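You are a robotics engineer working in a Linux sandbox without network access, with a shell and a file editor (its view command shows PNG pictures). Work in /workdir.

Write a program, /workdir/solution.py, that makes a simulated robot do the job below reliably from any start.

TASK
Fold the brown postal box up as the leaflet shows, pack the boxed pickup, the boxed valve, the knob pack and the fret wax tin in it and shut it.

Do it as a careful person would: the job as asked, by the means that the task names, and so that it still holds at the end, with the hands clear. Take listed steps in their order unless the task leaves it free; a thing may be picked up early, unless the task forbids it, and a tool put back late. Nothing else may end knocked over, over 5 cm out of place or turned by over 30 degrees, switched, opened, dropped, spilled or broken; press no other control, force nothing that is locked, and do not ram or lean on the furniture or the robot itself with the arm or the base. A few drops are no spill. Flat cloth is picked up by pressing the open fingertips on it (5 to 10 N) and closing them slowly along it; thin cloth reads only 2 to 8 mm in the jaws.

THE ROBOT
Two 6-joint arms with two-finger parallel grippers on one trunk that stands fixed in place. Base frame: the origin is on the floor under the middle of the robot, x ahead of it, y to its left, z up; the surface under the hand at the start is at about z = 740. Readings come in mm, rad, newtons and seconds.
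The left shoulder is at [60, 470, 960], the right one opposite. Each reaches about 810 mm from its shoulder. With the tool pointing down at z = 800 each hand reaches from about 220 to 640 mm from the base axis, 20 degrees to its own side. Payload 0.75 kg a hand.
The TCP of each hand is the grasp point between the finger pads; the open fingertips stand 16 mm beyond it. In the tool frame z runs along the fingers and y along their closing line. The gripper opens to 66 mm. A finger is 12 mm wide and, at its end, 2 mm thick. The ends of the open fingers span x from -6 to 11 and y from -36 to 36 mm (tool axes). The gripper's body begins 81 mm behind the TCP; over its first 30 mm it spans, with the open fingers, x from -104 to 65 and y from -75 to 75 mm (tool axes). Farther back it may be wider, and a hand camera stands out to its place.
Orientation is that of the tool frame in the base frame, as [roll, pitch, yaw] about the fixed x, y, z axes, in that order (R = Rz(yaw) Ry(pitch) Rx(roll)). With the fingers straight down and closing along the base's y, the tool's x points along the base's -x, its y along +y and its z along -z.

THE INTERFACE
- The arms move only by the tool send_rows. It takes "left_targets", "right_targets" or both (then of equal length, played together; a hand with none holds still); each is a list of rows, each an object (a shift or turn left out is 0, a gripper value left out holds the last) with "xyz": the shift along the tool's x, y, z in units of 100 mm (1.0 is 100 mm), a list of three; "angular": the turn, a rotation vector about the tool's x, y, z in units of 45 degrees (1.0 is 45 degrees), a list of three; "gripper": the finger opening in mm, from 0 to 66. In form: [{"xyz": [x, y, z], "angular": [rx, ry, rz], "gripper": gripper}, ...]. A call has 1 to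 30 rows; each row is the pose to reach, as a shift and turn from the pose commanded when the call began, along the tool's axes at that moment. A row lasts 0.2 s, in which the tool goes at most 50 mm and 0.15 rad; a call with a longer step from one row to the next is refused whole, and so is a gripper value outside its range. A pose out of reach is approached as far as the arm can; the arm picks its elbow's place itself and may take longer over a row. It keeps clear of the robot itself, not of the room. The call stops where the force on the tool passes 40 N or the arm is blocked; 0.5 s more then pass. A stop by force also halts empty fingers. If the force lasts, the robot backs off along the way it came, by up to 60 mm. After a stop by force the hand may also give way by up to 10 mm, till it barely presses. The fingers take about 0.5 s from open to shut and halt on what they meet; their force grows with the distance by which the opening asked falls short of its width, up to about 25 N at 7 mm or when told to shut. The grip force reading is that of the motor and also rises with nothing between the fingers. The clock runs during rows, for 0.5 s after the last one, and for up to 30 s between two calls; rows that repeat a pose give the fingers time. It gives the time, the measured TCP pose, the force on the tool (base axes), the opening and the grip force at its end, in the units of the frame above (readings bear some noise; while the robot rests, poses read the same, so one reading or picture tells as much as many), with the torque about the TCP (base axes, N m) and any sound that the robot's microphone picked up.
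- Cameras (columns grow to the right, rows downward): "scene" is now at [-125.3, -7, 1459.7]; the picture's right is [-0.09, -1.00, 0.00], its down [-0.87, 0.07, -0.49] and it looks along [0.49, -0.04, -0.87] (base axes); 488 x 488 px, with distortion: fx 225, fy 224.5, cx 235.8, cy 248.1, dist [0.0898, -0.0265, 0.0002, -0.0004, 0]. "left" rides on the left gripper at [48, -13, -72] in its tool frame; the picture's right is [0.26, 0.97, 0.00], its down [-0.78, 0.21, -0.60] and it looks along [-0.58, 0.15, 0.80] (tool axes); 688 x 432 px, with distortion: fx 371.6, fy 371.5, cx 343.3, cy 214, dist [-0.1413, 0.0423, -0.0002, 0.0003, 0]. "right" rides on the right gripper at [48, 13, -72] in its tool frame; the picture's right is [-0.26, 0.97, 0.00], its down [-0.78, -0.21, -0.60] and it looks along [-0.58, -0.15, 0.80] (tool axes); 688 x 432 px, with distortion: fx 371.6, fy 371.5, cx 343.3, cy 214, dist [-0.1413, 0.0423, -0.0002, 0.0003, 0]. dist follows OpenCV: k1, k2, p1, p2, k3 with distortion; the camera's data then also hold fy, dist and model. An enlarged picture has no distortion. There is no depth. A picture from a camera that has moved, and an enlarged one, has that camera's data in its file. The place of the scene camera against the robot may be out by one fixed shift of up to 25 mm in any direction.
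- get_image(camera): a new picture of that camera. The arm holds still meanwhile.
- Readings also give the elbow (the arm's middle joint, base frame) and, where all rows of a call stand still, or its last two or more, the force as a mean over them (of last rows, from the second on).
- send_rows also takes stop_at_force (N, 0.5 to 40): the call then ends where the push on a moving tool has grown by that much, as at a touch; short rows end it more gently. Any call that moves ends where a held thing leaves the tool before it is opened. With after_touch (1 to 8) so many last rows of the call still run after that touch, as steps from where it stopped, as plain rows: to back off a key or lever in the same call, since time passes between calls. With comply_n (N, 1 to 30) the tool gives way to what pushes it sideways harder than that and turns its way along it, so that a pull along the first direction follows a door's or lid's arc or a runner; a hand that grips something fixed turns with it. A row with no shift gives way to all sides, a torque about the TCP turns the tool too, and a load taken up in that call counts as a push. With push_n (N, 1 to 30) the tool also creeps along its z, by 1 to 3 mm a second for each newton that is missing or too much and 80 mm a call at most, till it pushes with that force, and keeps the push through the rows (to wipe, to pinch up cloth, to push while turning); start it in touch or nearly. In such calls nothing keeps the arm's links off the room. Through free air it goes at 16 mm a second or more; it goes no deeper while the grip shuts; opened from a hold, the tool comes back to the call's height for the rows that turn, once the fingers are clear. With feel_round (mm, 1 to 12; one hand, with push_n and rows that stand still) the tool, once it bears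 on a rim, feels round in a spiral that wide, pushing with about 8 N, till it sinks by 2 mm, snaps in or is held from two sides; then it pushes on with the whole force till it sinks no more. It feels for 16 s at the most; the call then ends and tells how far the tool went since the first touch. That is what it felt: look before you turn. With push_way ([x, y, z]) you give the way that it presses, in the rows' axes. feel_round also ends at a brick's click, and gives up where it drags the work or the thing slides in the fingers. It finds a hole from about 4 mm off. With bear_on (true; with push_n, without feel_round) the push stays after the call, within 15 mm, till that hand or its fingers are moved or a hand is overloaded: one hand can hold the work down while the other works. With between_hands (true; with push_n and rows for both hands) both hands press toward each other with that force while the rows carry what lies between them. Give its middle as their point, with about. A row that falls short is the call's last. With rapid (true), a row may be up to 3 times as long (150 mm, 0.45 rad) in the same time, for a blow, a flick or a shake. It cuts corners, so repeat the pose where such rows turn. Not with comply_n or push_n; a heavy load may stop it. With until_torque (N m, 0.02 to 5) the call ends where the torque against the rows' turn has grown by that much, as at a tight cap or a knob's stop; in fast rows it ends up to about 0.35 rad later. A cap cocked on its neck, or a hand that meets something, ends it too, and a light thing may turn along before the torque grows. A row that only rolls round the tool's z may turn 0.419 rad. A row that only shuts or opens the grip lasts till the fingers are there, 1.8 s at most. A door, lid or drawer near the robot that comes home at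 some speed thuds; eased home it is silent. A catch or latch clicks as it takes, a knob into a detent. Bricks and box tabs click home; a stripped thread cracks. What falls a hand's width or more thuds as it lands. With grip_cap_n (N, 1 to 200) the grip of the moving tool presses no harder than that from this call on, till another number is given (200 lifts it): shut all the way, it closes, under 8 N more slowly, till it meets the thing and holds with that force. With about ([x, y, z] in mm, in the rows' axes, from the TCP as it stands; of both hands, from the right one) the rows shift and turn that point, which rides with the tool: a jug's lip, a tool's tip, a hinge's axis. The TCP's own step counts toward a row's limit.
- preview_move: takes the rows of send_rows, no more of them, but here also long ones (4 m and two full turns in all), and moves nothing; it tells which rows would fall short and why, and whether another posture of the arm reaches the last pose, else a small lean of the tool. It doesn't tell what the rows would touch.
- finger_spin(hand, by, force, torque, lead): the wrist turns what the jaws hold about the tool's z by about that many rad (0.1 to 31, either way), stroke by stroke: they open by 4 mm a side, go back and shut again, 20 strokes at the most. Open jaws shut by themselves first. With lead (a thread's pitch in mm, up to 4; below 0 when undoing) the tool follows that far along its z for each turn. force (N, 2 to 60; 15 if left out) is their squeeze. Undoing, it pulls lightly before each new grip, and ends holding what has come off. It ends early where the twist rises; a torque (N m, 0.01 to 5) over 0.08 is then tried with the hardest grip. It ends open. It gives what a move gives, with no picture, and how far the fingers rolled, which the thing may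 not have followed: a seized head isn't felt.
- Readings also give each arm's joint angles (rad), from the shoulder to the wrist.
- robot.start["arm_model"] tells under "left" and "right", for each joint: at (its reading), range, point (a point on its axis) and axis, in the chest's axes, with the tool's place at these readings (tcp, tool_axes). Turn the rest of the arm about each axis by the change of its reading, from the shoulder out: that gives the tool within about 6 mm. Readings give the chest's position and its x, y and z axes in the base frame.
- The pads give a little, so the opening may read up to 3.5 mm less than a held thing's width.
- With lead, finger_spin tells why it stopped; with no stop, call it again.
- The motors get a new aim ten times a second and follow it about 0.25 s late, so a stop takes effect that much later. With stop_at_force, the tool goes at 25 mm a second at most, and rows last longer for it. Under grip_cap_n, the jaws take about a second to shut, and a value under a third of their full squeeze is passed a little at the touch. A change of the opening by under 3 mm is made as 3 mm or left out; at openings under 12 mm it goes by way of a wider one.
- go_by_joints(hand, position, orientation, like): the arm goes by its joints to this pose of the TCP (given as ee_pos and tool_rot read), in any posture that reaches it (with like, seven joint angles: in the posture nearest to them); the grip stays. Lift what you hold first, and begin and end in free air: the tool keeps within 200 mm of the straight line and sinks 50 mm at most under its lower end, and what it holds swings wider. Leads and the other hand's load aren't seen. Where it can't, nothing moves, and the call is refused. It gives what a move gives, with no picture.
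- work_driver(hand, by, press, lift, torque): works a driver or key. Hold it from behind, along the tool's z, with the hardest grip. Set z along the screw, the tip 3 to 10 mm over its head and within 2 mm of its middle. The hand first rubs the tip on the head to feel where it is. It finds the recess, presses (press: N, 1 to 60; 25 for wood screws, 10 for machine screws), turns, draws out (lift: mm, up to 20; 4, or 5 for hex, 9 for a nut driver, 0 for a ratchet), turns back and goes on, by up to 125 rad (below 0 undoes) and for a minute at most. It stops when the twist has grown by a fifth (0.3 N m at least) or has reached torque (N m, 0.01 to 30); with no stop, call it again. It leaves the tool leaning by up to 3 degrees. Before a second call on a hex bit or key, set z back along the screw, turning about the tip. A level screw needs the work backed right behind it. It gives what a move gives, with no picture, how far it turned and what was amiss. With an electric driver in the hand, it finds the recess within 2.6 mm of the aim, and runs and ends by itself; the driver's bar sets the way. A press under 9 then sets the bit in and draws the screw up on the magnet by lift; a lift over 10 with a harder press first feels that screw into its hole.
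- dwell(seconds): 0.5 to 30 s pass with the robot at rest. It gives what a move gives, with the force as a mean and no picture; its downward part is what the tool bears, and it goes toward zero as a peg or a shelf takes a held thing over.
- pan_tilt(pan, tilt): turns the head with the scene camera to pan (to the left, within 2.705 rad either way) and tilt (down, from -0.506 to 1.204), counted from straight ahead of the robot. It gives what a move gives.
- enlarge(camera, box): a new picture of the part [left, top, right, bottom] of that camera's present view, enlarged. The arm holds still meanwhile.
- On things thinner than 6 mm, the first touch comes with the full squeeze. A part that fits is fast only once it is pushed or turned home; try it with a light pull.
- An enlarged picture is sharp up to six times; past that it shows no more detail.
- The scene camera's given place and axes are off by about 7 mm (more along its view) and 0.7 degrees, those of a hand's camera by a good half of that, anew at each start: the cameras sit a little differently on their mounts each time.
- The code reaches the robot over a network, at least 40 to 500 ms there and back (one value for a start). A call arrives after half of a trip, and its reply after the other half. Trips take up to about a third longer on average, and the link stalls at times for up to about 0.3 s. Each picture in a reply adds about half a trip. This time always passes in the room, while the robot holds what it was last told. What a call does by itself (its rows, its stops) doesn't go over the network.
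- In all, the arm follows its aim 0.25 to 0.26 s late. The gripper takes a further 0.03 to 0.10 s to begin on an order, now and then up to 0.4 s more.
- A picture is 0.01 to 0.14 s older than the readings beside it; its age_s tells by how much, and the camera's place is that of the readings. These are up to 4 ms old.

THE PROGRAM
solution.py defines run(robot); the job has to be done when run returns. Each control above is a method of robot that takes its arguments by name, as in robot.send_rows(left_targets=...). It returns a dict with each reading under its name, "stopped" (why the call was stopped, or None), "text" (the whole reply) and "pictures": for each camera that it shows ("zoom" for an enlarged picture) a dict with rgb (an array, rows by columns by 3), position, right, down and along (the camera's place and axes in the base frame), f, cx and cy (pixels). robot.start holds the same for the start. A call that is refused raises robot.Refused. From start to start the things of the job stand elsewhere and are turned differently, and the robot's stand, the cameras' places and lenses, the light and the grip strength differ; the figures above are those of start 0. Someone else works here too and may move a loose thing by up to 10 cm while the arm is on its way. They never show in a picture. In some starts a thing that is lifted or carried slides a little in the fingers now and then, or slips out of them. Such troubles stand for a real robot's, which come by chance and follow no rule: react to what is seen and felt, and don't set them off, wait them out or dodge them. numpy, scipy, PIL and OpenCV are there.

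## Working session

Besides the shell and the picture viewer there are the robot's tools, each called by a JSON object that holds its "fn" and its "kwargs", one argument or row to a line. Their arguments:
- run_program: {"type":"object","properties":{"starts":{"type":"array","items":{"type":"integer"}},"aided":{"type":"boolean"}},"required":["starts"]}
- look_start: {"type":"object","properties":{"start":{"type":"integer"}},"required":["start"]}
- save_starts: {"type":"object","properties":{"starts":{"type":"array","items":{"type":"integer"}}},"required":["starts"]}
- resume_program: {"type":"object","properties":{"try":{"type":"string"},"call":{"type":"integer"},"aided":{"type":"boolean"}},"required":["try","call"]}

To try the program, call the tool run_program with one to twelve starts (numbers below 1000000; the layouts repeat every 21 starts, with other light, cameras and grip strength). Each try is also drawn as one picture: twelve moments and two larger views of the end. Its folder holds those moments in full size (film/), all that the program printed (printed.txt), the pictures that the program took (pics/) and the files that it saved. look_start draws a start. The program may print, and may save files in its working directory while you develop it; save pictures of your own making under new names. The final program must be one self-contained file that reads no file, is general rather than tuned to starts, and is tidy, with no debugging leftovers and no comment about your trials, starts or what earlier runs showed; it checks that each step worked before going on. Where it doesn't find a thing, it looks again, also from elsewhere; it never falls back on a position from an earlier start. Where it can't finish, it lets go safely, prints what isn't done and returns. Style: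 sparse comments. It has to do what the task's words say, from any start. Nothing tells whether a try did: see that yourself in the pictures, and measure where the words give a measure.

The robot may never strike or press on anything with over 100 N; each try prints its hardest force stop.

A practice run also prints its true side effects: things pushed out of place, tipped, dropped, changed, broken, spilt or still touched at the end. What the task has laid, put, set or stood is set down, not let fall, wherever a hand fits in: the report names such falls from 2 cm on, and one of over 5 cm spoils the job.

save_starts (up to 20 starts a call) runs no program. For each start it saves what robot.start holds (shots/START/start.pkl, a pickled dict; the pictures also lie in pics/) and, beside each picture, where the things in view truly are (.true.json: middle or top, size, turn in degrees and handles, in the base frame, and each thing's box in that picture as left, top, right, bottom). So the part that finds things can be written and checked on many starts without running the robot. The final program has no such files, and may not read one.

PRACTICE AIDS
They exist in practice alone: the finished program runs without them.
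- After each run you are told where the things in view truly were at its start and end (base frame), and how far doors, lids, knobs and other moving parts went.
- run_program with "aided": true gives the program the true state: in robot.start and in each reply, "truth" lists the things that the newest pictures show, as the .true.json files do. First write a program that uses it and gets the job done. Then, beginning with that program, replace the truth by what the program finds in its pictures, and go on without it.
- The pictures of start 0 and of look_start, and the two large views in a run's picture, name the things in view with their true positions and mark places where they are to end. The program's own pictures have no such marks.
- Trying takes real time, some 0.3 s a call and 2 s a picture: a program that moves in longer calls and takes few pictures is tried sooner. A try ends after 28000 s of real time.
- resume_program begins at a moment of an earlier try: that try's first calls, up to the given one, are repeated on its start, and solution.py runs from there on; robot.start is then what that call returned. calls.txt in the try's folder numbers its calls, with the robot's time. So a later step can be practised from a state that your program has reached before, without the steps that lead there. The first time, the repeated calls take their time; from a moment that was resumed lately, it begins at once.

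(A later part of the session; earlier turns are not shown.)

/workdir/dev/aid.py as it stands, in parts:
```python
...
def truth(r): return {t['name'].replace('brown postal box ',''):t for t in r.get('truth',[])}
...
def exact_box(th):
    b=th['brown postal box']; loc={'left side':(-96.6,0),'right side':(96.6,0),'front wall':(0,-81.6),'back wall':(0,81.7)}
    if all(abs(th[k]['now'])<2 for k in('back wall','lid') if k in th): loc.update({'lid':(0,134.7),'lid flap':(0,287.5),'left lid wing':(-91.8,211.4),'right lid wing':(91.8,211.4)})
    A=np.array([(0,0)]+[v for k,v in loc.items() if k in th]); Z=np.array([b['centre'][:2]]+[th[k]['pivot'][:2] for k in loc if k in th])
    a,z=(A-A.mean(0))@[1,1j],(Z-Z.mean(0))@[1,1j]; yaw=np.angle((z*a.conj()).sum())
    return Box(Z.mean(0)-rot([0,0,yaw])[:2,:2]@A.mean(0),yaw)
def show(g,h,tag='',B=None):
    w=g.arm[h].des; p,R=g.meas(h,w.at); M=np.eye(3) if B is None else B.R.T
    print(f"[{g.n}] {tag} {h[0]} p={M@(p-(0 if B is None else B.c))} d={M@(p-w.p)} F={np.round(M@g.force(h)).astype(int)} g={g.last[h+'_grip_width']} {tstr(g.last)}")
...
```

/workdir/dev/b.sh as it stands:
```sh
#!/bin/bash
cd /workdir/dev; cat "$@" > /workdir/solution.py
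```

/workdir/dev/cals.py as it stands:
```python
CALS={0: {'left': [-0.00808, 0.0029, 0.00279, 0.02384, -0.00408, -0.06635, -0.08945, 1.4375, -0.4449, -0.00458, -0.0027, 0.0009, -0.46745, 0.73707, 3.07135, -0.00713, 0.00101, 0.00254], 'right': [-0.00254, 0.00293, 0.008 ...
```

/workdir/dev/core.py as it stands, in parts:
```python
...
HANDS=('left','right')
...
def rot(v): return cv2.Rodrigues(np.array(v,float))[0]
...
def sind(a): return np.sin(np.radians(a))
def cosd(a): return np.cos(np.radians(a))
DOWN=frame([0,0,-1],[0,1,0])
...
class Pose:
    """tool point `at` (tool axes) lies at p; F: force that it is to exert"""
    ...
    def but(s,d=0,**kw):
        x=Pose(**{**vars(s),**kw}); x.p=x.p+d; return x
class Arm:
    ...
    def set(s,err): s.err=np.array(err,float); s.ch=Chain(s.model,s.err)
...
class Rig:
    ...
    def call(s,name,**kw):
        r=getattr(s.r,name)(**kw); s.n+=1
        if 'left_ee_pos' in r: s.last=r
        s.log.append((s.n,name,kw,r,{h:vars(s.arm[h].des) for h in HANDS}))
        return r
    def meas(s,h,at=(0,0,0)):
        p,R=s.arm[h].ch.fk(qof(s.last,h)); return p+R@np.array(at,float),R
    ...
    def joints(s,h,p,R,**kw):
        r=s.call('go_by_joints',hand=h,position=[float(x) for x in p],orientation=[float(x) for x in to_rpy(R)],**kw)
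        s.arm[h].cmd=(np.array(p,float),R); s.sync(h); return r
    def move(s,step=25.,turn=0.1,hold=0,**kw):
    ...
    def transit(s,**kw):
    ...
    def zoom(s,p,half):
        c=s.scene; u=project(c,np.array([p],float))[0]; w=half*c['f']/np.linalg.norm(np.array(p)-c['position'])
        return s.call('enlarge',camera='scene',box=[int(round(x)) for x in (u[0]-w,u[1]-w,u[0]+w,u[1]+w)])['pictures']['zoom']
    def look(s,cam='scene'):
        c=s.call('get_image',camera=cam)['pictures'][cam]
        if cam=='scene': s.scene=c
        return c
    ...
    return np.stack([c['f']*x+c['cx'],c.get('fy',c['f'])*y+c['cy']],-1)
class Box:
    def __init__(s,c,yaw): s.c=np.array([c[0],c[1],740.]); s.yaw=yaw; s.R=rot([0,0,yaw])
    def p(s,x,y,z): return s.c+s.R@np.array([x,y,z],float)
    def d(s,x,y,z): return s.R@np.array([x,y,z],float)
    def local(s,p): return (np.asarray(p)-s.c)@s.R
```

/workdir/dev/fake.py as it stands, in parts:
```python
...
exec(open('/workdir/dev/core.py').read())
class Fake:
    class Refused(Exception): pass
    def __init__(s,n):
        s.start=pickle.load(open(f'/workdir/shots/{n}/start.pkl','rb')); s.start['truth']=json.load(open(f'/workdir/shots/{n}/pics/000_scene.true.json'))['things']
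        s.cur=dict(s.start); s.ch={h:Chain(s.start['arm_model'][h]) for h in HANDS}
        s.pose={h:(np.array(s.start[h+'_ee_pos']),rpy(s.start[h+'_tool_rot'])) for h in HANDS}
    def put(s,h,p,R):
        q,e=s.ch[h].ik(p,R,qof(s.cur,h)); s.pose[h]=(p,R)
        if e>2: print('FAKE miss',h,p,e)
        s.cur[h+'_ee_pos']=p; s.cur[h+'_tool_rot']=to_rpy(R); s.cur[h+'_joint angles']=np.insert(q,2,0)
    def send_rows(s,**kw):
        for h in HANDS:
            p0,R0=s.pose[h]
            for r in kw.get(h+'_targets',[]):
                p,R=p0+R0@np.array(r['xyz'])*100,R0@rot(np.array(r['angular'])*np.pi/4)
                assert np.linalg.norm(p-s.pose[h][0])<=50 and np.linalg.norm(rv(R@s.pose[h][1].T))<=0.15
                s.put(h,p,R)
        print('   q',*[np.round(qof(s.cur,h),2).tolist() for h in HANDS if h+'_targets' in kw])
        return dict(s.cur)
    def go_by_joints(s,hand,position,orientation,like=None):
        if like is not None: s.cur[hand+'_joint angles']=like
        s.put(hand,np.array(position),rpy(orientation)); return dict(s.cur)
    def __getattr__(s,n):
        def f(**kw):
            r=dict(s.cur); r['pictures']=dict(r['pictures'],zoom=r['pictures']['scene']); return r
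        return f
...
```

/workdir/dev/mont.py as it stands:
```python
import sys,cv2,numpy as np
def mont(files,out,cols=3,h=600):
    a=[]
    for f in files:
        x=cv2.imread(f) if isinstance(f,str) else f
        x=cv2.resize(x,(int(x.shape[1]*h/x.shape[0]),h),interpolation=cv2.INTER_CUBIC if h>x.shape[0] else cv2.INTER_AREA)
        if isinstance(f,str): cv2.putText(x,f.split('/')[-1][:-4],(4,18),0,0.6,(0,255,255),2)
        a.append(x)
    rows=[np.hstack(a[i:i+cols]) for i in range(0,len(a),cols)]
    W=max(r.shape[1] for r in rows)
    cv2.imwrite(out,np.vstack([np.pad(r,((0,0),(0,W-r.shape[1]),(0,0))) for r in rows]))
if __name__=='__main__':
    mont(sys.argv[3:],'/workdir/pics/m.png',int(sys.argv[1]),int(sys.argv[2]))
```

```bash
cd /workdir; head -30 runs/012_start0/printed.txt | cut -c1-110; ls runs/012_start0/pics/*.png; cd dev; python3 mont.py 4 300 ../runs/012_start0/pics/0{1,2,3,4,5,6}*.png
```

```text
[6]  l p=[ 0.7 10.  11.9] d=[ 0.7 -0.  -0.1] F=[-7  9  6] g=65.9 box=437,-86,741,2,0 
[7] 6 l p=[ 2.3  7.5 12.5] d=[ 2.3 -2.5  6.5] F=[-6  8  9] g=65.9 box=438,-89,741,2,0 
[8] 4 l p=[ 3.2  6.1 12.3] d=[ 3.2 -3.9  8.3] F=[-5  6 10] g=65.9 box=438,-89,741,2,0 
[9] 3 l p=[ 3.8  5.3 12.3] d=[ 3.8 -4.7  9.3] F=[-2  2  8] g=65.9 box=438,-89,741,2,0 
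[10] 2 l p=[ 2.6  4.1 12.8] d=[ 2.6 -5.9 10.8] F=[-3  4 10] g=65.9 box=438,-89,741,2,0 
[11] 1 l p=[ 3.   4.  12.9] d=[ 3.  -6.  11.9] F=[-5  5  9] g=65.9 box=438,-89,741,2,0 
[12] 0 l p=[ 2.7  3.9 12.1] d=[ 2.7 -6.1 12.1] F=[-1  2 10] g=65.9 box=438,-89,741,2,0 
[13] -2 l p=[ 2.6  3.6 12.4] d=[ 2.6 -6.4 14.4] F=[-4  6 11] g=65.9 box=438,-89,741,2,0 
[14] 5 l p=[-0.2  6.8 12.4] d=[-0.2 -3.2  9.4] F=[ 8 -9  2] g=65.9 box=438,-89,741,2,0 
[15] 10 l p=[-0.8  7.6 11.8] d=[-0.8 -2.4  8.8] F=[  8 -11   6] g=65.9 box=438,-88,741,2,0 
[16] 15 l p=[-0.9  9.3 11.9] d=[-0.9 -0.7  8.9] F=[ 0 -1 10] g=65.9 box=437,-87,741,2,0 
[17] 20 l p=[-1.7 10.  11.3] d=[-1.7  0.   8.3] F=[  8 -10  12] g=65.9 box=437,-86,741,2,0 
[20]  r p=[-155.6   -8.4    9.4] d=[ 0.4  1.6 -0.6] F=[-2 -5  3] g=65.9 box=436,-86,741,2,0 
[21] 3 r p=[-154.    -9.9    1.8] d=[ 0.   0.1 -1.2] F=[-4 -5  2] g=65.9 box=436,-86,741,2,0 
[22] 0 r p=[-152.7   -9.3    0.9] d=[1.3 0.7 0.9] F=[-5 -5  6] g=65.9 box=436,-86,741,2,0 
[23] edge r p=[-153.5   -9.5    0.4] d=[-3.8  0.5  0.4] F=[-7 -7 10] g=65.9 box=436,-86,741,2,0 
[24] 8 r p=[-148.9   -9.5    0.8] d=[0.8 0.5 0.8] F=[-14  -8   7] g=65.9 box=436,-85,741,2,0 
[24]  l p=[-2.7 11.1 11.3] d=[-2.7  1.1  8.3] F=[ 5  0 14] g=65.9 box=436,-85,741,2,0 
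[27] 3 r p=[-148.9  -10.     0.8] d=[ 0.6 -0.  -1.9] F=[-8  1 -4] g=65.9 box=436,-85,741,2,0 
[28] 6 r p=[-148.5  -10.3    1.7] d=[ 0.8 -0.3 -3.9] F=[-8  1 -6] g=65.9 box=436,-85,741,2,0 Ls=1
[29] 10 r p=[-148.8   -9.9    5.3] d=[ 0.   0.1 -3.9] F=[-9  1 -7] g=65.9 box=436,-85,741,2,0 Ls=5
[30] 15 r p=[-148.1   -9.8    9.1] d=[-0.3  0.2 -4.6] F=[-9 -1 -7] g=65.9 box=436,-85,741,2,0 Ls=9
[31] 20 r p=[-147.5   -9.5   14.1] d=[-1.1  0.5 -4.1] F=[-7 -1 -7] g=65.9 box=436,-85,741,2,0 Ls=14
[32] 30 r p=[-135.9  -10.    26.9] d=[ 6.6 -0.   0.4] F=[ 0  0 -5] g=65.9 box=436,-85,741,2,0 
[35] 3 r p=[-152.9   -9.2    2.6] d=[ 1.1  0.8 -0.4] F=[-4 -5  3] g=65.9 box=436,-85,741,2,0 
[36] 0 r p=[-152.6   -8.9    0.5] d=[1.4 1.1 0.5] F=[-3 -4  4] g=65.9 box=436,-85,741,2,0 
[37] edge r p=[-152.8   -8.4    0.8] d=[-3.1  1.6  0.8] F=[-7 -4  8] g=65.9 box=436,-85,741,2,0 
[38] 14 r p=[-149.    -9.6    0.8] d=[0.7 0.4 0.8] F=[-20  -8  10] g=65.9 box=435,-85,741,2,0 
[38]  l p=[-4.7 11.  12.2] d=[-5.   1.2  9.2] F=[ 5  1 15] g=65.9 box=435,-85,741,2,0 
[41] 3 r p=[-147.8  -10.1    1. ] d=[ 1.7 -0.1 -1.7] F=[-16  -2  -6] g=65.9 box=436,-85,741,2,0 
runs/012_start0/pics/000_left.png
runs/012_start0/pics/000_right.png
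runs/012_start0/pics/000_scene.png
runs/012_start0/pics/004_scene.png
runs/012_start0/pics/021_left.png
runs/012_start0/pics/030_left.png
runs/012_start0/pics/031_right.png
runs/012_start0/pics/040_right.png
runs/012_start0/pics/047_left.png
runs/012_start0/pics/048_right.png
runs/012_start0/pics/059_right.png
runs/012_start0/pics/066_left.png
runs/012_start0/pics/067_right.png
runs/012_start0/pics/077_right.png
runs/012_start0/pics/080_zoom.png[ WARN:0@0.009] global loadsave.cpp:275 findDecoder imread_('../runs/012_start0/pics/01*.png'): can't open/read file: check file path/integrity
Traceback (most recent call last):
  File "/workdir/dev/mont.py", line 13, in <module>
    mont(sys.argv[3:],'/workdir/pics/m.png',int(sys.argv[1]),int(sys.argv[2]))
    ~~~~^^^^^^^^^^^^^^^^^^^^^^^^^^^^^^^^^^^^^^^^^^^^^^^^^^^^^^^^^^^^^^^^^^^^^^
  File "/workdir/dev/mont.py", line 6, in mont
    x=cv2.resize(x,(int(x.shape[1]*h/x.shape[0]),h),interpolation=cv2.INTER_CUBIC if h>x.shape[0] else cv2.INTER_AREA)
                        ^^^^^^^
AttributeError: 'NoneType' object has no attribute 'shape'
```

View /workdir/pics/m.png

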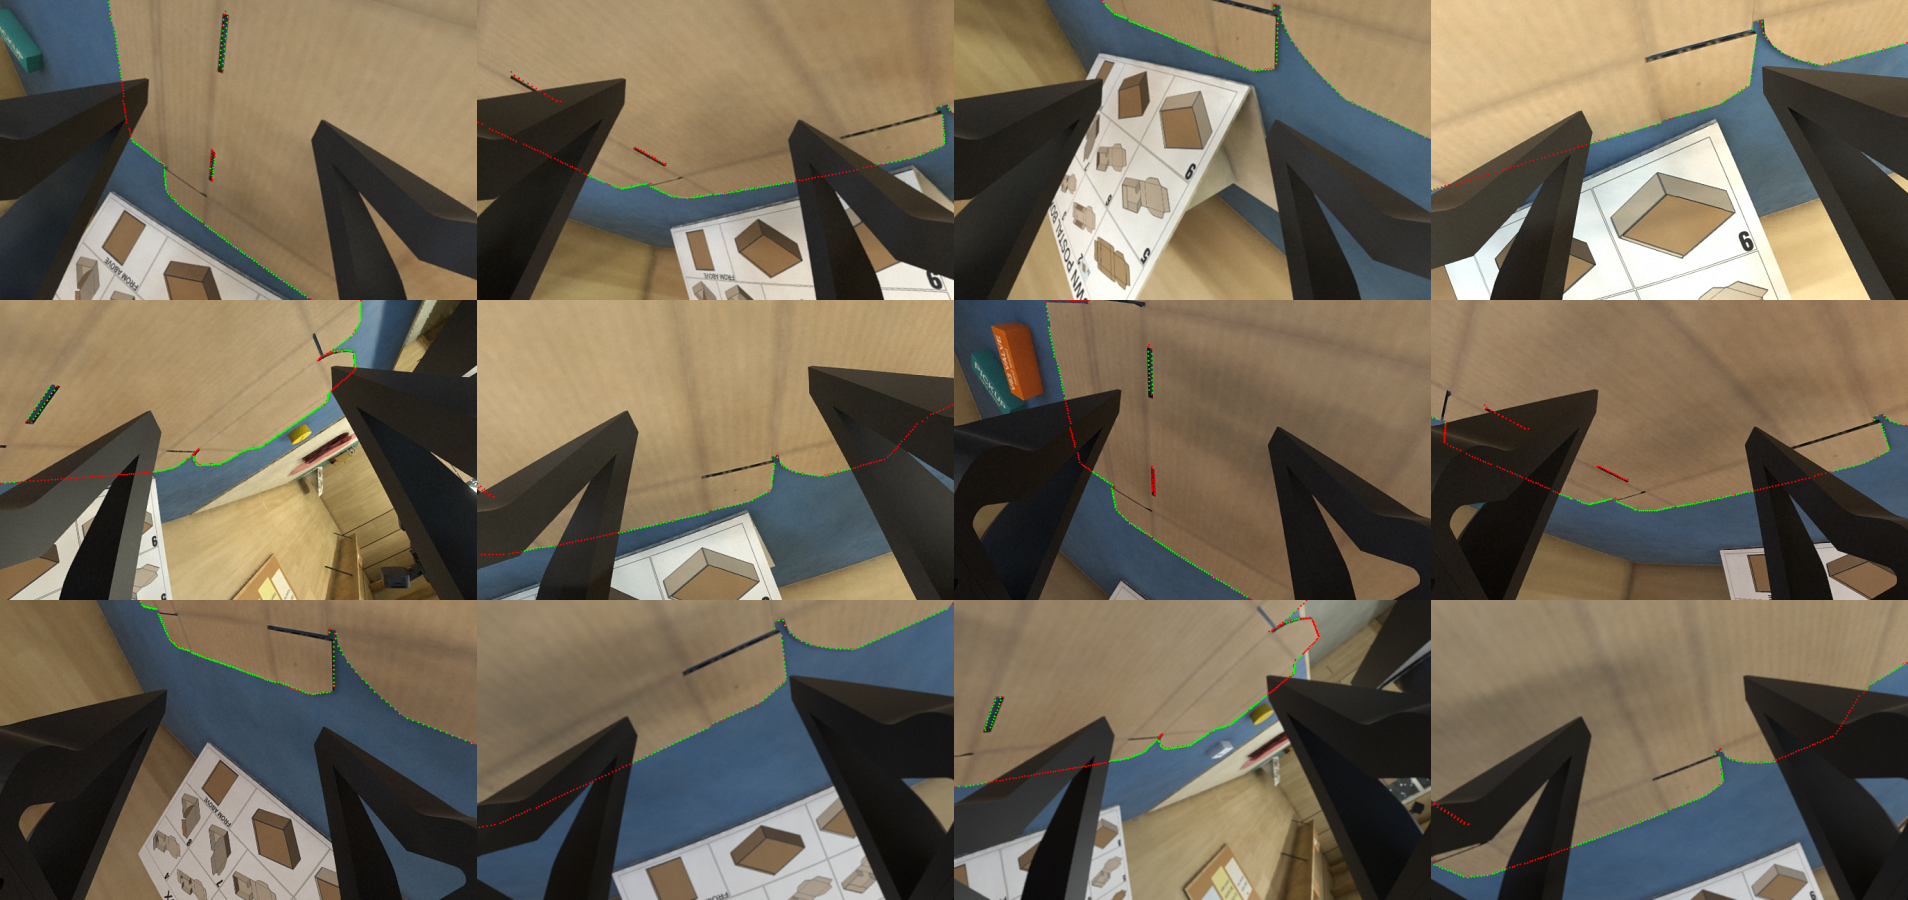

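```bash
cd /workdir/dev
cat top.py; python3 - <<'E'
import json
for n in range(20):
    t={x['name']:x for x in json.load(open(f'/workdir/shots/{n}/pics/000_scene.true.json'))['things']}
    print(n,*[f"{k.split()[-1]}({v['centre'][0]:.0f},{v['centre'][1]:.0f},{v['yaw']:.0f})" for k,v in t.items() if 'size' in v and 'centre' in v])
E
```

```text
exec(open('lib0.py').read())
ims=[]
for s in range(20):
    st=pickle.load(open(f'../shots/{s}/start.pkl','rb')); c=st['pictures']['scene']
    S=0.36
    X,Y=np.meshgrid(np.arange(1000,100,-1/S),np.arange(700,-700,-1/S),indexing='ij')
    u=project(c,np.stack([X,Y,0*X+740],-1)).astype(np.float32)
    im=cv2.remap(c['rgb'],u[...,0],u[...,1],cv2.INTER_CUBIC)[...,::-1].copy()
    for x in range(200,1000,100):
        cv2.putText(im,str(x),(0,int((1000-x)*S)+4),0,0.35,(0,255,255))
        for y in range(-600,700,100): cv2.circle(im,(int((700-y)*S),int((1000-x)*S)),1,(0,255,255),-1)
    cv2.putText(im,str(s),(40,18),0,0.6,(0,0,255),2)
    ims.append(im)
cv2.imwrite('../pics/m.png',np.vstack([np.hstack(ims[i*4:i*4+4]) for i in range(5)]))
0 box(436,-85,2) pickup(492,-532,61) valve(292,-380,47) pack(282,264,91) tin(428,317,-113)
1 box(459,-112,1) pickup(280,-342,104) valve(332,-440,163) pack(362,341,-65) tin(546,321,-108)
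2 box(418,-69,20) pickup(309,-349,-135) valve(529,-338,143) pack(399,326,-20) tin(600,150,102)
3 box(465,-158,27) pickup(532,-537,-63) valve(689,-369,-19) pack(398,324,23) tin(514,255,178)
4 box(432,-72,-7) pickup(406,-391,162) valve(553,-317,7) pack(558,335,116) tin(275,216,-134)
5 box(444,-43,29) pickup(383,-380,-9) valve(557,-446,-97) pack(526,279,-14) tin(525,382,53)
6 box(435,65,156) pickup(389,-360,-29) valve(619,-367,-23) pack(534,439,-97) tin(316,314,108)
7 box(336,-80,-27) pickup(390,-394,-38) valve(507,-339,124) pack(354,298,-29) tin(540,320,53)
8 box(381,-117,23) pickup(345,-386,-25) valve(643,-365,38) pack(697,225,97) tin(391,326,-159)
9 box(444,-95,8) pickup(516,-432,54) valve(452,-350,-175) pack(548,350,-88) tin(415,296,-13)
10 box(499,-30,5) pickup(411,-354,-58) valve(561,-351,-93) pack(276,232,84) tin(329,379,80)
11 box(366,-77,-15) pickup(558,-363,-169) valve(388,-371,-46) pack(432,383,-138) tin(646,202,54)
12 box(447,-55,-2) pickup(345,-297,110) valve(567,-454,-95) pack(717,265,-80) tin(537,440,95)
13 box(395,-166,29) pickup(306,-493,-126) valve(434,-445,13) pack(417,361,60) tin(574,140,-140)
14 box(347,-11,-37) pickup(532,-417,-107) valve(311,-322,32) pack(386,337,-110) tin(608,347,130)
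15 box(448,39,-175) pickup(542,-387,44) valve(279,-230,-77) pack(672,283,171) tin(341,379,-171)
16 box(447,-45,20) pickup(358,-459,180) valve(514,-291,4) pack(365,344,-173) tin(641,356,-39)
17 box(450,-105,31) pickup(517,-353,29) valve(293,-435,-174) pack(408,415,120) tin(274,315,-165)
18 box(405,0,21) pickup(563,-388,-151) valve(399,-364,-116) pack(602,240,-64) tin(454,378,112)
19 box(390,-38,9) pickup(339,-355,-54) valve(447,-406,4) pack(553,210,-66) tin(512,415,-96)
```

```bash
cd /workdir/dev; python3 top.py
```

```text
(no output)
```

View /workdir/pics/m.png

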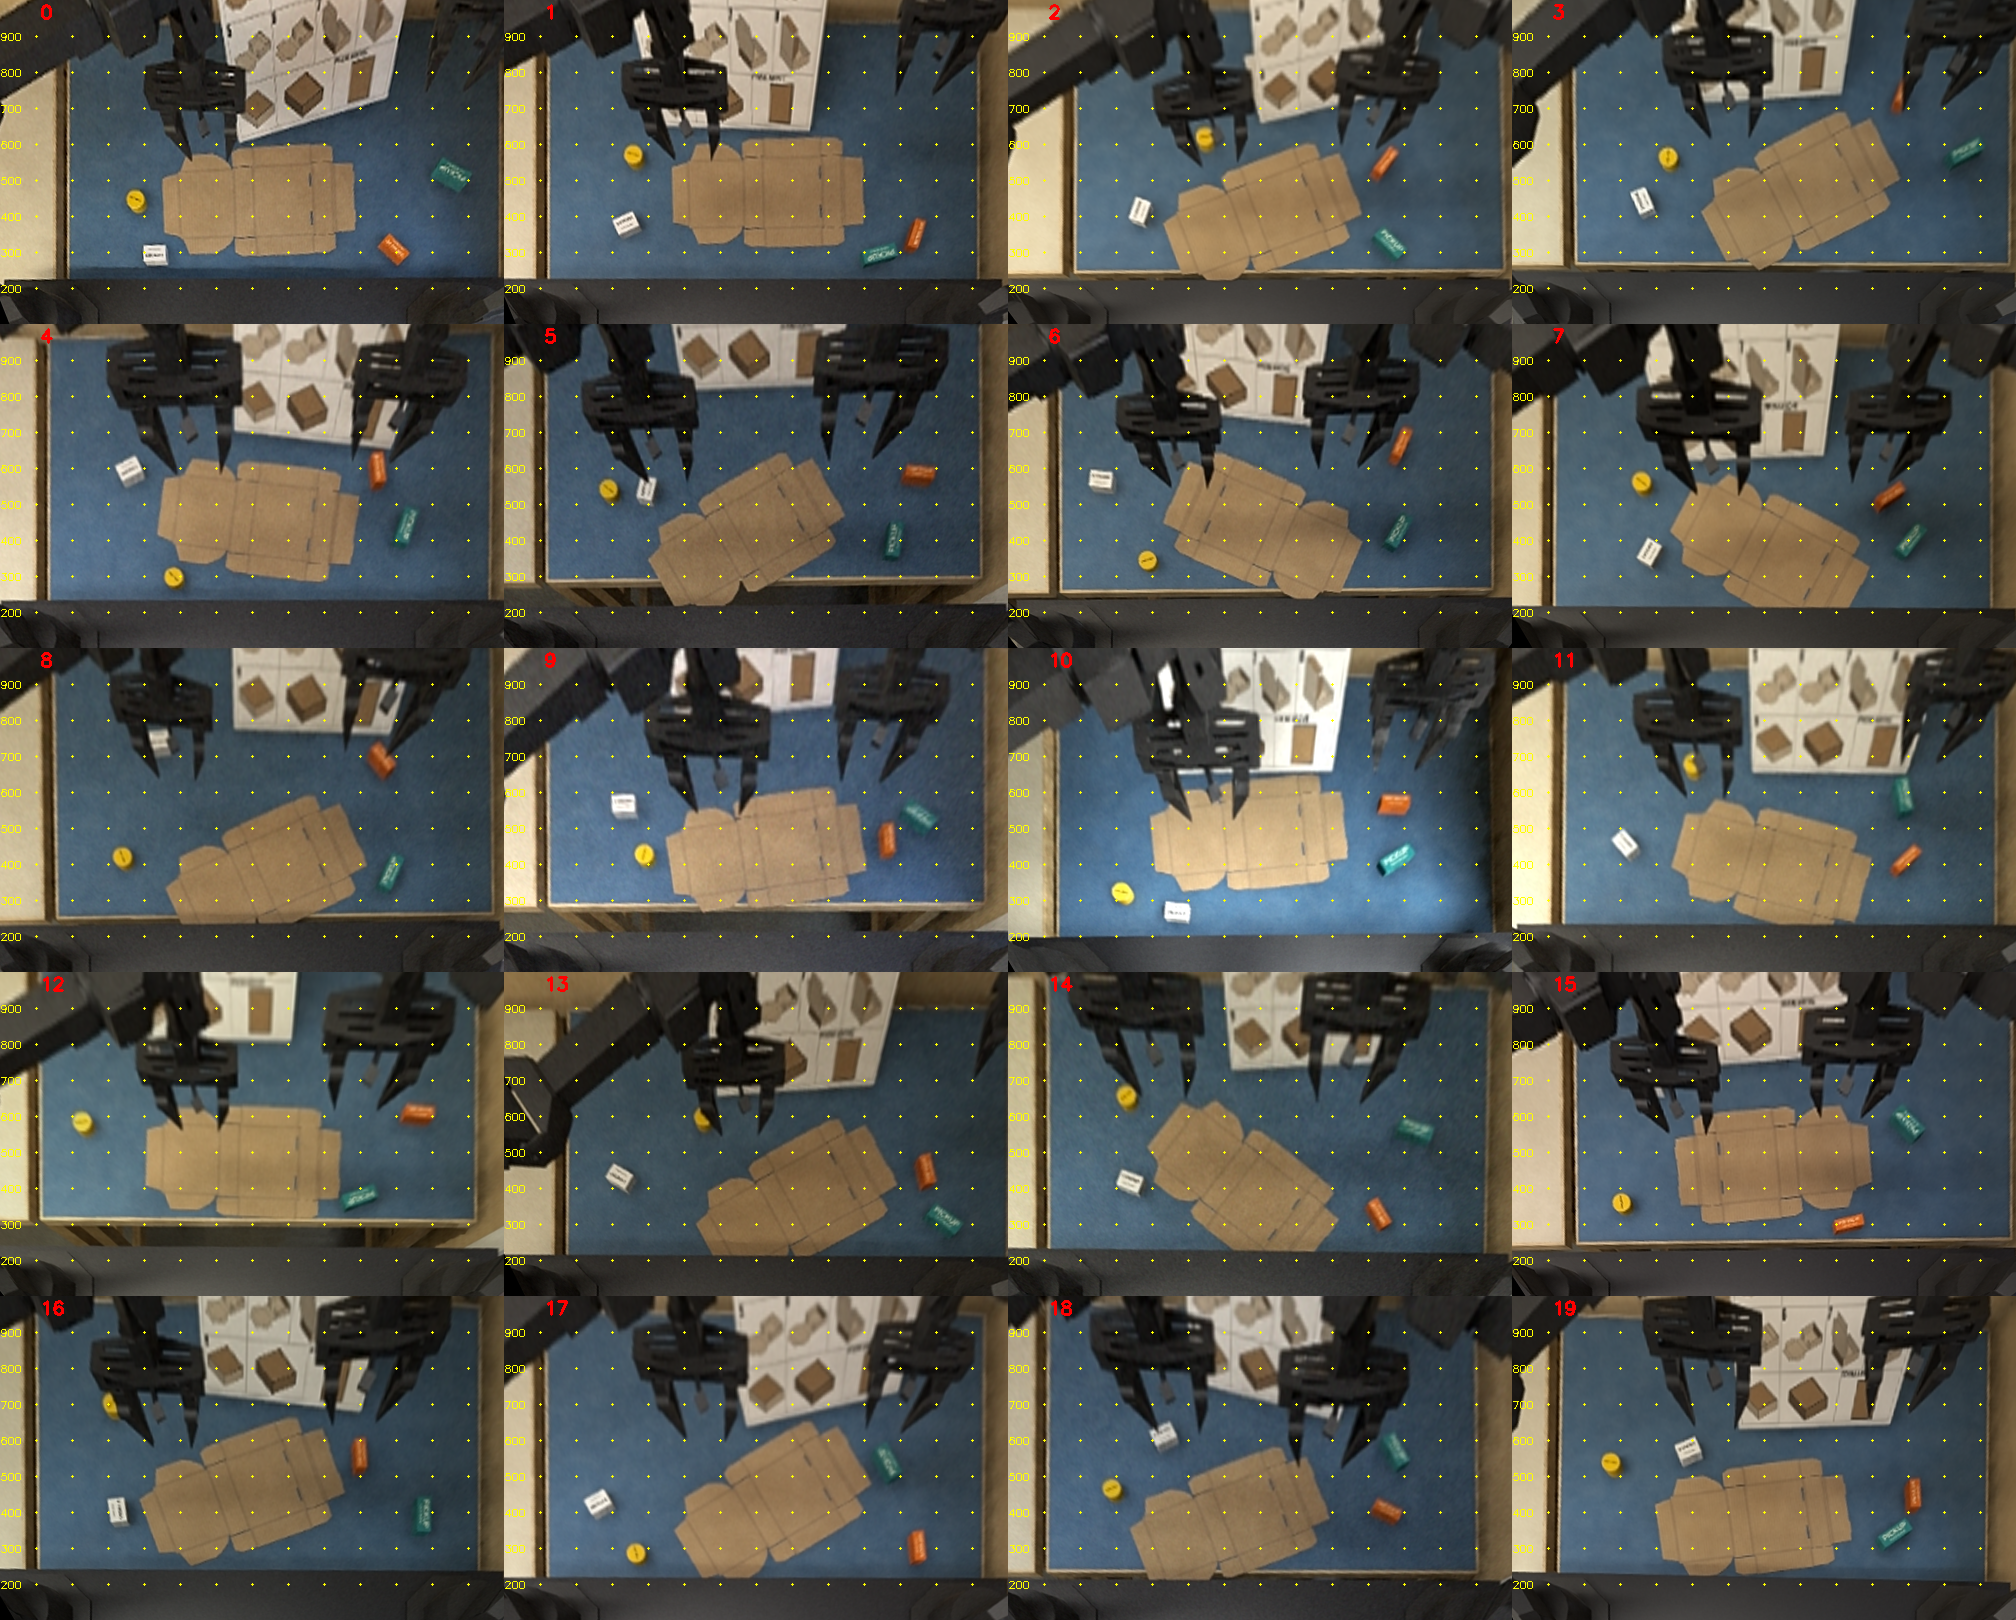

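```bash
cd /workdir/dev
python3 - <<'E'
s=open('core.py').read()
s=s[:s.index('class Box:')]+'''class Box:
    """X: away from the robot, Y: toward the lid, Z: up"""
    def __init__(s,c,yaw):
        s.c=np.array([c[0],c[1],740.]); s.yaw=yaw; s.R=rot([0,0,yaw]); s.sg=1 if np.cos(yaw)>0 else -1; s.R[:,0]*=s.sg
        s.front,s.back=('right','left')[::s.sg]
    def p(s,x,y,z): return s.c+s.R@np.array([x,y,z],float)
    def d(s,x,y,z): return s.R@np.array([x,y,z],float)
    def local(s,p): return (np.asarray(p)-s.c)@s.R
    def tool(s,spin=0,lean=0,tilt=0):
        """spin: bearing of the camera side from +Y toward +X; lean: wrist toward the camera side; tilt: wrist toward 90 degrees further on"""
        M=rot([0,0,-np.radians(spin)])@rot([0,np.radians(tilt),0])@rot([-np.radians(lean),0,0])
        z,x=s.R@M@[0,0,-1],s.R@M@[0,1,0]
        return np.column_stack([x,np.cross(z,x),z])
def finger(R,way,gap=66,x=None,back=0):
    return np.array([np.clip(2-30*R[2,0],-4,8) if x is None else x,np.sign(R[:,1]@way)*gap/2,16-back])
'''
open('core.py','w').write(s)
E
cat > e7.py <<'E'
def pin(g,B,h,x,y,R,f=20):
    P=Pose(B.p(x,y,3),R,66,finger(R,np.zeros(3)))
    g.transit(**{h:P.but([0,0,90])}); g.move(**{h:P.but([0,0,8])}); g.move(**{h:[P,P.but(F=[0,0,-f])]},step=3,hold=1)
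    return P.but(F=[0,0,-f])
def unpin(g,h,up=90):
    P=g.arm[h].des.but(F=[0,0,0]); g.move(**{h:[P,P.but([0,0,8])]},step=4); g.move(**{h:P.but([0,0,up])})
def side(g,B,s,P,lean,over=106):
    F,L=B.front,B.back; y=-40; N=9
    R=B.tool(180,lean,-s*10); at=finger(R,B.d(s,0,0))
    arc=lambda th,r,dx=0,dz=0: B.p(s*(x0+r*cosd(th)+dx),y,r*sind(th)+dz); x0=96.6
    W=Pose(arc(0,58),R,66,at)
    g.transit(**{F:W.but([0,0,90])}); g.move(**{F:W.but([0,0,8])}); g.move(**{F:[W,W.but(p=arc(0,53),F=[0,0,-2])]},step=3)
    g.move(**{F:W.but(p=arc(0,53),F=B.d(-s*N,0,-2)),L:P.but(F=P.F+B.d(s*N/2,0,0))},hold=1); show(g,F,'edge',B)
    x0=s*B.local(g.meas(F,at)[0])[0]-53
    for ths in ((3,6,10,15,20),(25,30,35),(40,45,50)):
        g.move(**{F:[W.but(p=arc(th,53),F=B.d(-s*(N*cosd(th)+2*sind(th)),0,-N*sind(th)+2*cosd(th))) for th in ths]},step=5); show(g,F,ths[-1],B)
    g.move(**{F:[W.but(p=arc(50,56)),W.but(p=arc(35,64)),W.but(p=arc(10,62))],L:P},step=8); show(g,F,'off',B)
    g.move(**{F:[W.but(p=arc(th,53,0,-10)) for th in (15,25,35,45,55,65)]},step=6); show(g,F,'65',B)
    x0=s*B.local(exact_box(truth(g.last)).c)[0]+96.6
    for th in (90,over):
        g.move(**{F:[W.but(p=arc(t,42,1.5)) for t in (80,th)]},step=5,hold=1); show(g,F,th,B)
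        if th==90: g.call('dwell',seconds=8 if s<0 else 0.5)
        g.move(**{F:W.but(p=arc(62,44))},step=8,hold=1); show(g,F,'rest',B)
    g.move(**{F:W.but(p=arc(62,44,0,60))})
def ear(g,B,h,sx,sy,lean,over=110):
    R=B.tool(0 if sy>0 else 180,lean); r=44
    way=[]
    for th in np.linspace(-25,over,15):
        n=B.d(-sx*cosd(th),-sy*sind(th),0); z=38
        pts=np.array([[x,y,16-d] for d in (0,16) for x in (-4-.3*d,8+.3*d) for y in (-2-.46*d,2+.46*d)])-[2,0,16]
        e=(pts@R.T@n).max()+1.5
        way.append(Pose(B.p(sx*(96.6-r*sind(th)),sy*(78.2+r*cosd(th)),z)-n*e,R,0,[2,0,16]))
    g.transit(**{h:way[0].but([0,0,50])}); g.move(**{h:way[0]})
    g.move(**{h:way},step=7,hold=1); show(g,h,'ear',B)
    g.move(**{h:[way[-4],way[-4].but([0,0,50])]},step=12); show(g,h,'rest',B)
@guarded
def run(robot,g):
    for h in HANDS: g.arm[h].set(CALS[0][h])
    B=exact_box(truth(robot.start)); F,L=B.front,B.back
    g.call('pan_tilt',pan=0,tilt=0.9)
    g.joints('left',[330,150,980],DOWN); g.joints('right',[330,-250,980],DOWN); g.look()
    P=pin(g,B,L,0,30,B.tool(0,35)); show(g,L,'pin',B)
    for s,lean in ((-1,20),(1,30)):
        g.look(); side(g,exact_box(truth(g.last)),s,P,lean)
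    g.zoom(B.p(0,0,0),180)
    for s in (1,-1):
        ear(g,exact_box(truth(g.last)),F,s,-1,10)
    g.zoom(B.p(0,0,0),180)
    unpin(g,L); g.transit(**{L:Pose(B.p(0,200,130),B.tool(0,20))})
    B=exact_box(truth(g.last)); P=pin(g,B,F,0,-10,B.tool(180,25),12); show(g,F,'pin',B)
    for s in (1,-1):
        ear(g,exact_box(truth(g.last)),L,s,1,30)
    g.zoom(B.p(0,0,0),180)
E
./b.sh core.py aid.py cals.py e7.py; sed -i 's/        return dict(s.cur)$/        return dict(s.cur,text="t: 0")/; s/^        print(.   q.,/        if V: print("   q",/; s/^class Fake:/V=len(sys.argv)>2\nclass Fake:/' fake.py; python3 fake.py 0 v | grep '^   q' | awk 'NR%3==0'
```

```text
   q [0.84, 1.07, 1.05, 0.58, 0.7, -1.04]
   q [0.89, 0.47, 2.09, 0.51, 0.18, -1.22]
   q [0.81, 0.39, 2.0, 0.37, 0.29, -1.13]
   q [0.79, 0.41, 1.94, 0.36, 0.37, -1.14]
   q [0.77, 0.45, 1.91, 0.37, 0.4, -1.16]
   q [0.44, 1.01, 0.69, 0.56, 1.35, -1.21]
   q [0.82, 1.06, 1.04, 0.57, 0.69, -1.05] [0.47, 1.09, 0.81, 0.6, 1.21, -1.31]
   q [0.49, 0.89, 1.07, 0.61, 1.14, -1.32]
   q [0.49, 0.81, 1.19, 0.63, 1.05, -1.36]
   q [0.47, 0.92, 1.05, 0.61, 1.11, -1.33]
   q [0.45, 0.92, 1.0, 0.18, 1.11, -1.21]
   q [0.77, 0.16, 2.12, 0.21, 0.68, -0.97]
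   q [0.67, 0.33, 1.82, 0.19, 0.81, -1.04]
   q [0.67, 0.47, 1.53, 0.31, 0.91, -0.99]
   q [0.66, 0.76, 1.55, 0.59, 0.63, -1.37]Traceback (most recent call last):
  File "/workdir/dev/fake.py", line 33, in <module>
    import os; os.chdir('/tmp'); ns['run'](Fake(int(sys.argv[1])))
                                 ~~~~~~~~~^^^^^^^^^^^^^^^^^^^^^^^^
  File "<string>", line 182, in run
  File "<string>", line 237, in run
  File "<string>", line 218, in ear
  File "<string>", line 110, in move
  File "<string>", line 66, in aim
RuntimeError: IK MISS left [562.7  30.9 778. ] 8.2 [0.6, 1.22, 0.46, 0.43, 1.16, -1.0]
```

```bash
cd /workdir/dev; python3 - <<'E'
s=open('e7.py').read()
a=s.index('def ear'); b=s.index('@guarded')
s=s[:a]+'''def ear(g,B,h,sx,sy,R,over=110):
    r=42; way=[]; z=39
    pts=np.array([[x,y,-d] for d in range(30) for x in (-6-.3*d,6+.3*d) for y in (-2-.46*d,2+.46*d)])@R.T; pts=pts[pts[:,2]+z<53.5]
    for th in np.linspace(-25,over,15):
        n=B.d(-sx*cosd(th),-sy*sind(th),0)
        way.append(Pose(B.p(sx*(96.6-r*sind(th)),sy*(78.2+r*cosd(th)),z)-n*((pts@n).max()+1.5),R,0,[2,0,16]))
    g.transit(**{h:way[0].but([0,0,50])}); g.move(**{h:way[0]})
    g.move(**{h:way},step=7,hold=1); show(g,h,'ear',B)
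    g.move(**{h:[way[-4],way[-4].but([0,0,50])]},step=12); show(g,h,'rest',B)
'''+s[b:].replace('F,s,-1,10','F,s,-1,B.tool(180,10)').replace('L,s,1,30','L,s,1,B.tool(-25,35 if s>0 else 10)')
open('e7.py','w').write(s)
E
./b.sh core.py aid.py cals.py e7.py; python3 fake.py 0 v | grep '^   q' | tail -12
```

```text
   q [0.67, 0.47, 1.53, 0.31, 0.91, -0.99]
   q [0.66, 0.56, 1.51, 0.49, 0.81, -1.22]
   q [0.66, 0.72, 1.55, 0.59, 0.64, -1.36]
   q [0.66, 0.76, 1.55, 0.59, 0.63, -1.37]
   q [0.64, 0.96, 0.84, 0.34, 0.79, -0.58]
   q [0.64, 1.04, 0.88, 0.38, 0.7, -0.64]
   q [0.8, 0.88, 1.2, 0.35, 0.5, -0.52]
   q [0.77, 0.7, 1.28, 0.34, 0.56, -0.53]
   q [1.08, 0.53, 1.48, -0.02, 0.93, 0.03]
   q [1.08, 0.66, 1.51, -0.01, 0.8, 0.02]
   q [0.99, 0.87, 1.08, -0.0, 1.01, -0.06]
   q [0.97, 0.68, 1.18, -0.0, 1.06, -0.07]
```

{"fn": "run_program", "kwargs": {
  "starts": [0],
  "aided": true
}}

```text
start 0: the program ran to its end; ended at 148 s after 64 calls; force stops 1, the hardest at 40 N; side effects: none; picture: runs/013_start0/film.png
truly, at the start (base frame, mm): brown postal box middle [436.0, -85.0, 741.0], turned 2.0 degrees; boxed pickup middle [492.0, -532.0, 752.0], turned 61.0 degrees; brown postal box inside top [436.0, -83.0, 743.0], turned 2.0 degrees; boxed valve middle [292.0, -380.0, 753.0], turned 47.0 degrees; knob pack middle [282.0, 264.0, 751.0], turned 91.0 degrees; fret wax tin middle [428.0, 317.0, 750.0], turned -113.0 degrees; brown postal box left lid wing middle [316.0, 125.0, 741.0], turned to 0.0 degrees (shut 90.0, open 0.0); brown postal box left back ear middle [309.0, 18.0, 741.0], turned to 0.0 degrees (shut 90.0, open 0.0); brown postal box lid middle [428.0, 126.0, 741.0], turned to 0.0 degrees (shut 90.0, open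 0.0); brown postal box back wall middle [432.0, 23.0, 741.0], turned to -0.0 degrees (shut 90.0, open 0.0); brown postal box inner wall middle [443.0, -252.0, 741.0], turned to -0.0 degrees (shut 90.0, open 0.0); brown postal box wall top middle [442.0, -223.0, 741.0], turned to -0.0 degrees (shut 90.0, open 0.0); brown postal box lid flap middle [424.0, 225.0, 741.0], turned to 0.0 degrees (shut 90.0, open 0.0); brown postal box left side middle [313.0, -90.0, 741.0], turned to 0.0 degrees (shut 90.0, open 0.0); brown postal box front wall middle [440.0, -193.0, 741.0], turned to -0.0 degrees (shut 90.0, open 0.0); brown postal box right lid wing middle [540.0, 134.0, 741.0], turned to 0.0 degrees (shut 90.0, open 0.0)
truly, at the end (base frame, mm): brown postal box middle [473.0, -107.0, 741.0], turned -2.0 degrees; boxed pickup middle [492.0, -532.0, 752.0], turned 61.0 degrees; brown postal box inside top [473.0, -106.0, 743.0], turned -2.0 degrees; boxed valve middle [292.0, -380.0, 753.0], turned 47.0 degrees; knob pack middle [282.0, 264.0, 751.0], turned 91.0 degrees; fret wax tin middle [428.0, 317.0, 750.0], turned -113.0 degrees; brown postal box left back ear middle [369.0, 4.0, 766.0], turned to 0.8 degrees (shut 90.0, open 0.0); brown postal box left side middle [366.0, -104.0, 766.0], turned to 66.4 degrees (shut 90.0, open 0.0); brown postal box front wall middle [469.0, -216.0, 742.0], turned to 0.7 degrees (shut 90.0, open 0.0); brown postal box back wall middle [476.0, 1.0, 742.0], turned to 0.0 degrees (shut 90.0, open 0.0); brown postal box right side middle [589.0, -111.0, 760.0], turned to 43.1 degrees (shut 90.0, open 0.0); brown postal box wall top middle [468.0, -245.0, 742.0], turned to 0.8 degrees (shut 90.0, open 0.0); brown postal box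 left front ear middle [362.0, -211.0, 766.0], turned to -1.3 degrees (shut 90.0, open 0.0); brown postal box left lid wing middle [367.0, 111.0, 742.0], turned to 0.1 degrees (shut 90.0, open 0.0); brown postal box right back ear middle [576.0, -13.0, 776.0], turned to 49.5 degrees (shut 90.0, open 0.0); brown postal box inner wall middle [467.0, -275.0, 743.0], turned to 0.6 degrees (shut 90.0, open 0.0)
truly, parts that move: brown postal box left lid wing turns from 90 (shut) to 0 (open) degrees: 0 at the start, 0 to 0.1 on the way, 0.1 at the end; brown postal box left back ear turns from 90 (shut) to 0 (open) degrees: 0 at the start, -1.3 to 7.3 on the way, 0.8 at the end; brown postal box lid turns from 90 (shut) to 0 (open) degrees: 0 at the start, -0.1 to 2.6 on the way, 2.6 at the end; brown postal box back wall turns from 90 (shut) to 0 (open) degrees: -0 at the start, -3.4 to 0.1 on the way, 0 at the end; brown postal box inner wall turns from 90 (shut) to 0 (open) degrees: -0 at the start, -0 to 0.6 on the way, 0.6 at the end; brown postal box wall top turns from 90 (shut) to 0 (open) degrees: -0 at the start, -0 to 0.8 on the way, 0.8 at the end; brown postal box lid flap turns from 90 (shut) to 0 (open) degrees: 0 at the start, 0 to 0 on the way, 0 at the end; brown postal box left side turns from 90 (shut) to 0 (open) degrees: 0 at the start, 0 to 121.7 on the way, 66.4 at the end
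2 Rs=16
[30] 35 r p=[138.5 -45.3  29.1] d=[-1.2 -5.3 -1.3] F=[24  3 -1] g=65.9 box=434,-85,741,1,0 Ls=52 Rs=31
[31] 50 r p=[129.6 -46.6  39.8] d=[-0.8 -6.6 -0.8] F=[20  1  1] g=65.9 box=434,-85,741,1,0 Ls=52 Rs=48
[32] off r p=[157.1 -41.9   7.5] d=[-0.2 -1.9 -3.3] F=[-14  -6   2] g=65.9 box=434,-85,741,1,0 Ls=52 Rs=20
[33] 65 r p=[120.8 -40.9  36.1] d=[ 2.1 -0.9 -2. ] F=[17  7 -4] g=65.9 box=434,-85,741,1,0 Ls=52 Rs=58
[34] 90 r p=[ 98.9 -40.8  43.5] d=[ 4.2 -0.8  1.5] F=[15  5 -3] g=65.9 box=434,-85,741,1,0 Ls=52 Rs=83
[36] rest r p=[114.7 -42.2  36.6] d=[ 0.8 -2.2 -2.3] F=[-9 -4  1] g=65.9 box=434,-85,741,1,0 Ls=52 Rs=64
[37] 106 r p=[ 87.7 -42.9  40.6] d=[ 4.5 -2.9  0.3] F=[14  5 -4] g=65.9 box=434,-85,741,1,0 Ls=52 Rs=101
[38] rest r p=[114.2 -42.3  36.3] d=[ 0.3 -2.3 -2.6] F=[-8 -3  1] g=65.9 box=434,-85,741,1,0 Ls=52 Rs=66
[43] ear r p=[ 53.1 -74.7  36.4] d=[-0.2 -0.4 -2.6] F=[-8 -5  2] g=0.0 box=434,-85,741,1,0 Ls=52 Rs=45 Rfe=-2
[44] rest r p=[ 56.  -95.6  86.2] d=[-0.6 -1.2 -2.8] F=[ 0  0 -5] g=0.0 box=434,-85,741,1,0 Ls=52 Rs=45 Rfe=-2
[47] ear r p=[-52.9 -74.2  38.4] d=[ 0.5 -0.  -0.6] F=[-5 -5  1] g=0.0 box=436,-84,741,2,0 Ls=63 Rs=45 Lfe=-2 Lbe=-1 fw=1 wt=1 iw=1
[48] rest r p=[-56.4 -95.   87.3] d=[ 0.2 -0.4 -1.7] F=[ 0  1 -5] g=0.0 box=436,-84,741,2,0 Ls=63 Rs=45 Lfe=-2 Lbe=-1 fw=1 wt=1 iw=1
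[55] pin r p=[  2.2 -10.3   2.6] d=[ 2.2 -0.3 -0.4] F=[ 1 -1 16] g=65.9 box=438,-83,741,3,0 Ls=63 Rs=45 Lfe=-2 Rfe=-1 Lbe=-1 fw=1 wt=1 iw=1
[58] ear l p=[55.6 72.1 35.9] d=[ 0.7  2.1 -3.1] F=[-7  8  2] g=0.0 box=438,-82,741,3,0 Ls=63 Rs=47 Lfe=-1 Rfe=-1 Rbe=100 fw=1 wt=1 iw=1
[59] rest l p=[56.4 92.7 83.9] d=[ 0.2  1.4 -5.1] F=[-1  0 -5] g=0.0 box=438,-82,741,3,0 Ls=63 Rs=43 Lfe=-1 Rfe=-1 Rbe=50 fw=1 wt=1 iw=1
NOTE 62 ['stops so far: 1, the hardest at 40 N', 'stopped in row 23 (left hand): the force on the tool passed its limit at 40 N (the readings are from after the stop) (hand on the other arm); the commanded pose is now the measured one']
STOP stopped in row 23 (left hand): the force on the tool passed its limit at 40 N (the readings are from after the stop) (hand on the other arm); the commanded pose is now the measured one
[62] ear l p=[-42.5  87.6  45.4] d=[0. 0. 0.] F=[ 6 -9  4] g=0.0 box=460,-106,743,0,1 Ls=122 Rs=43 Lfe=-1 Lbe=7 Rbe=50 fw=1 wt=1 bw=-3 lid=3
NOTE 63 ['stops so far: 1, the hardest at 40 N']
[63] rest l p=[-57.9  93.4  99.4] d=[-1.1 -1.9 10.4] F=[ 0  0 -4] g=0.0 box=473,-107,741,-2,0 Ls=66 Rs=43 Lfe=-1 Lbe=1 Rbe=50 fw=1 wt=1 iw=1
```

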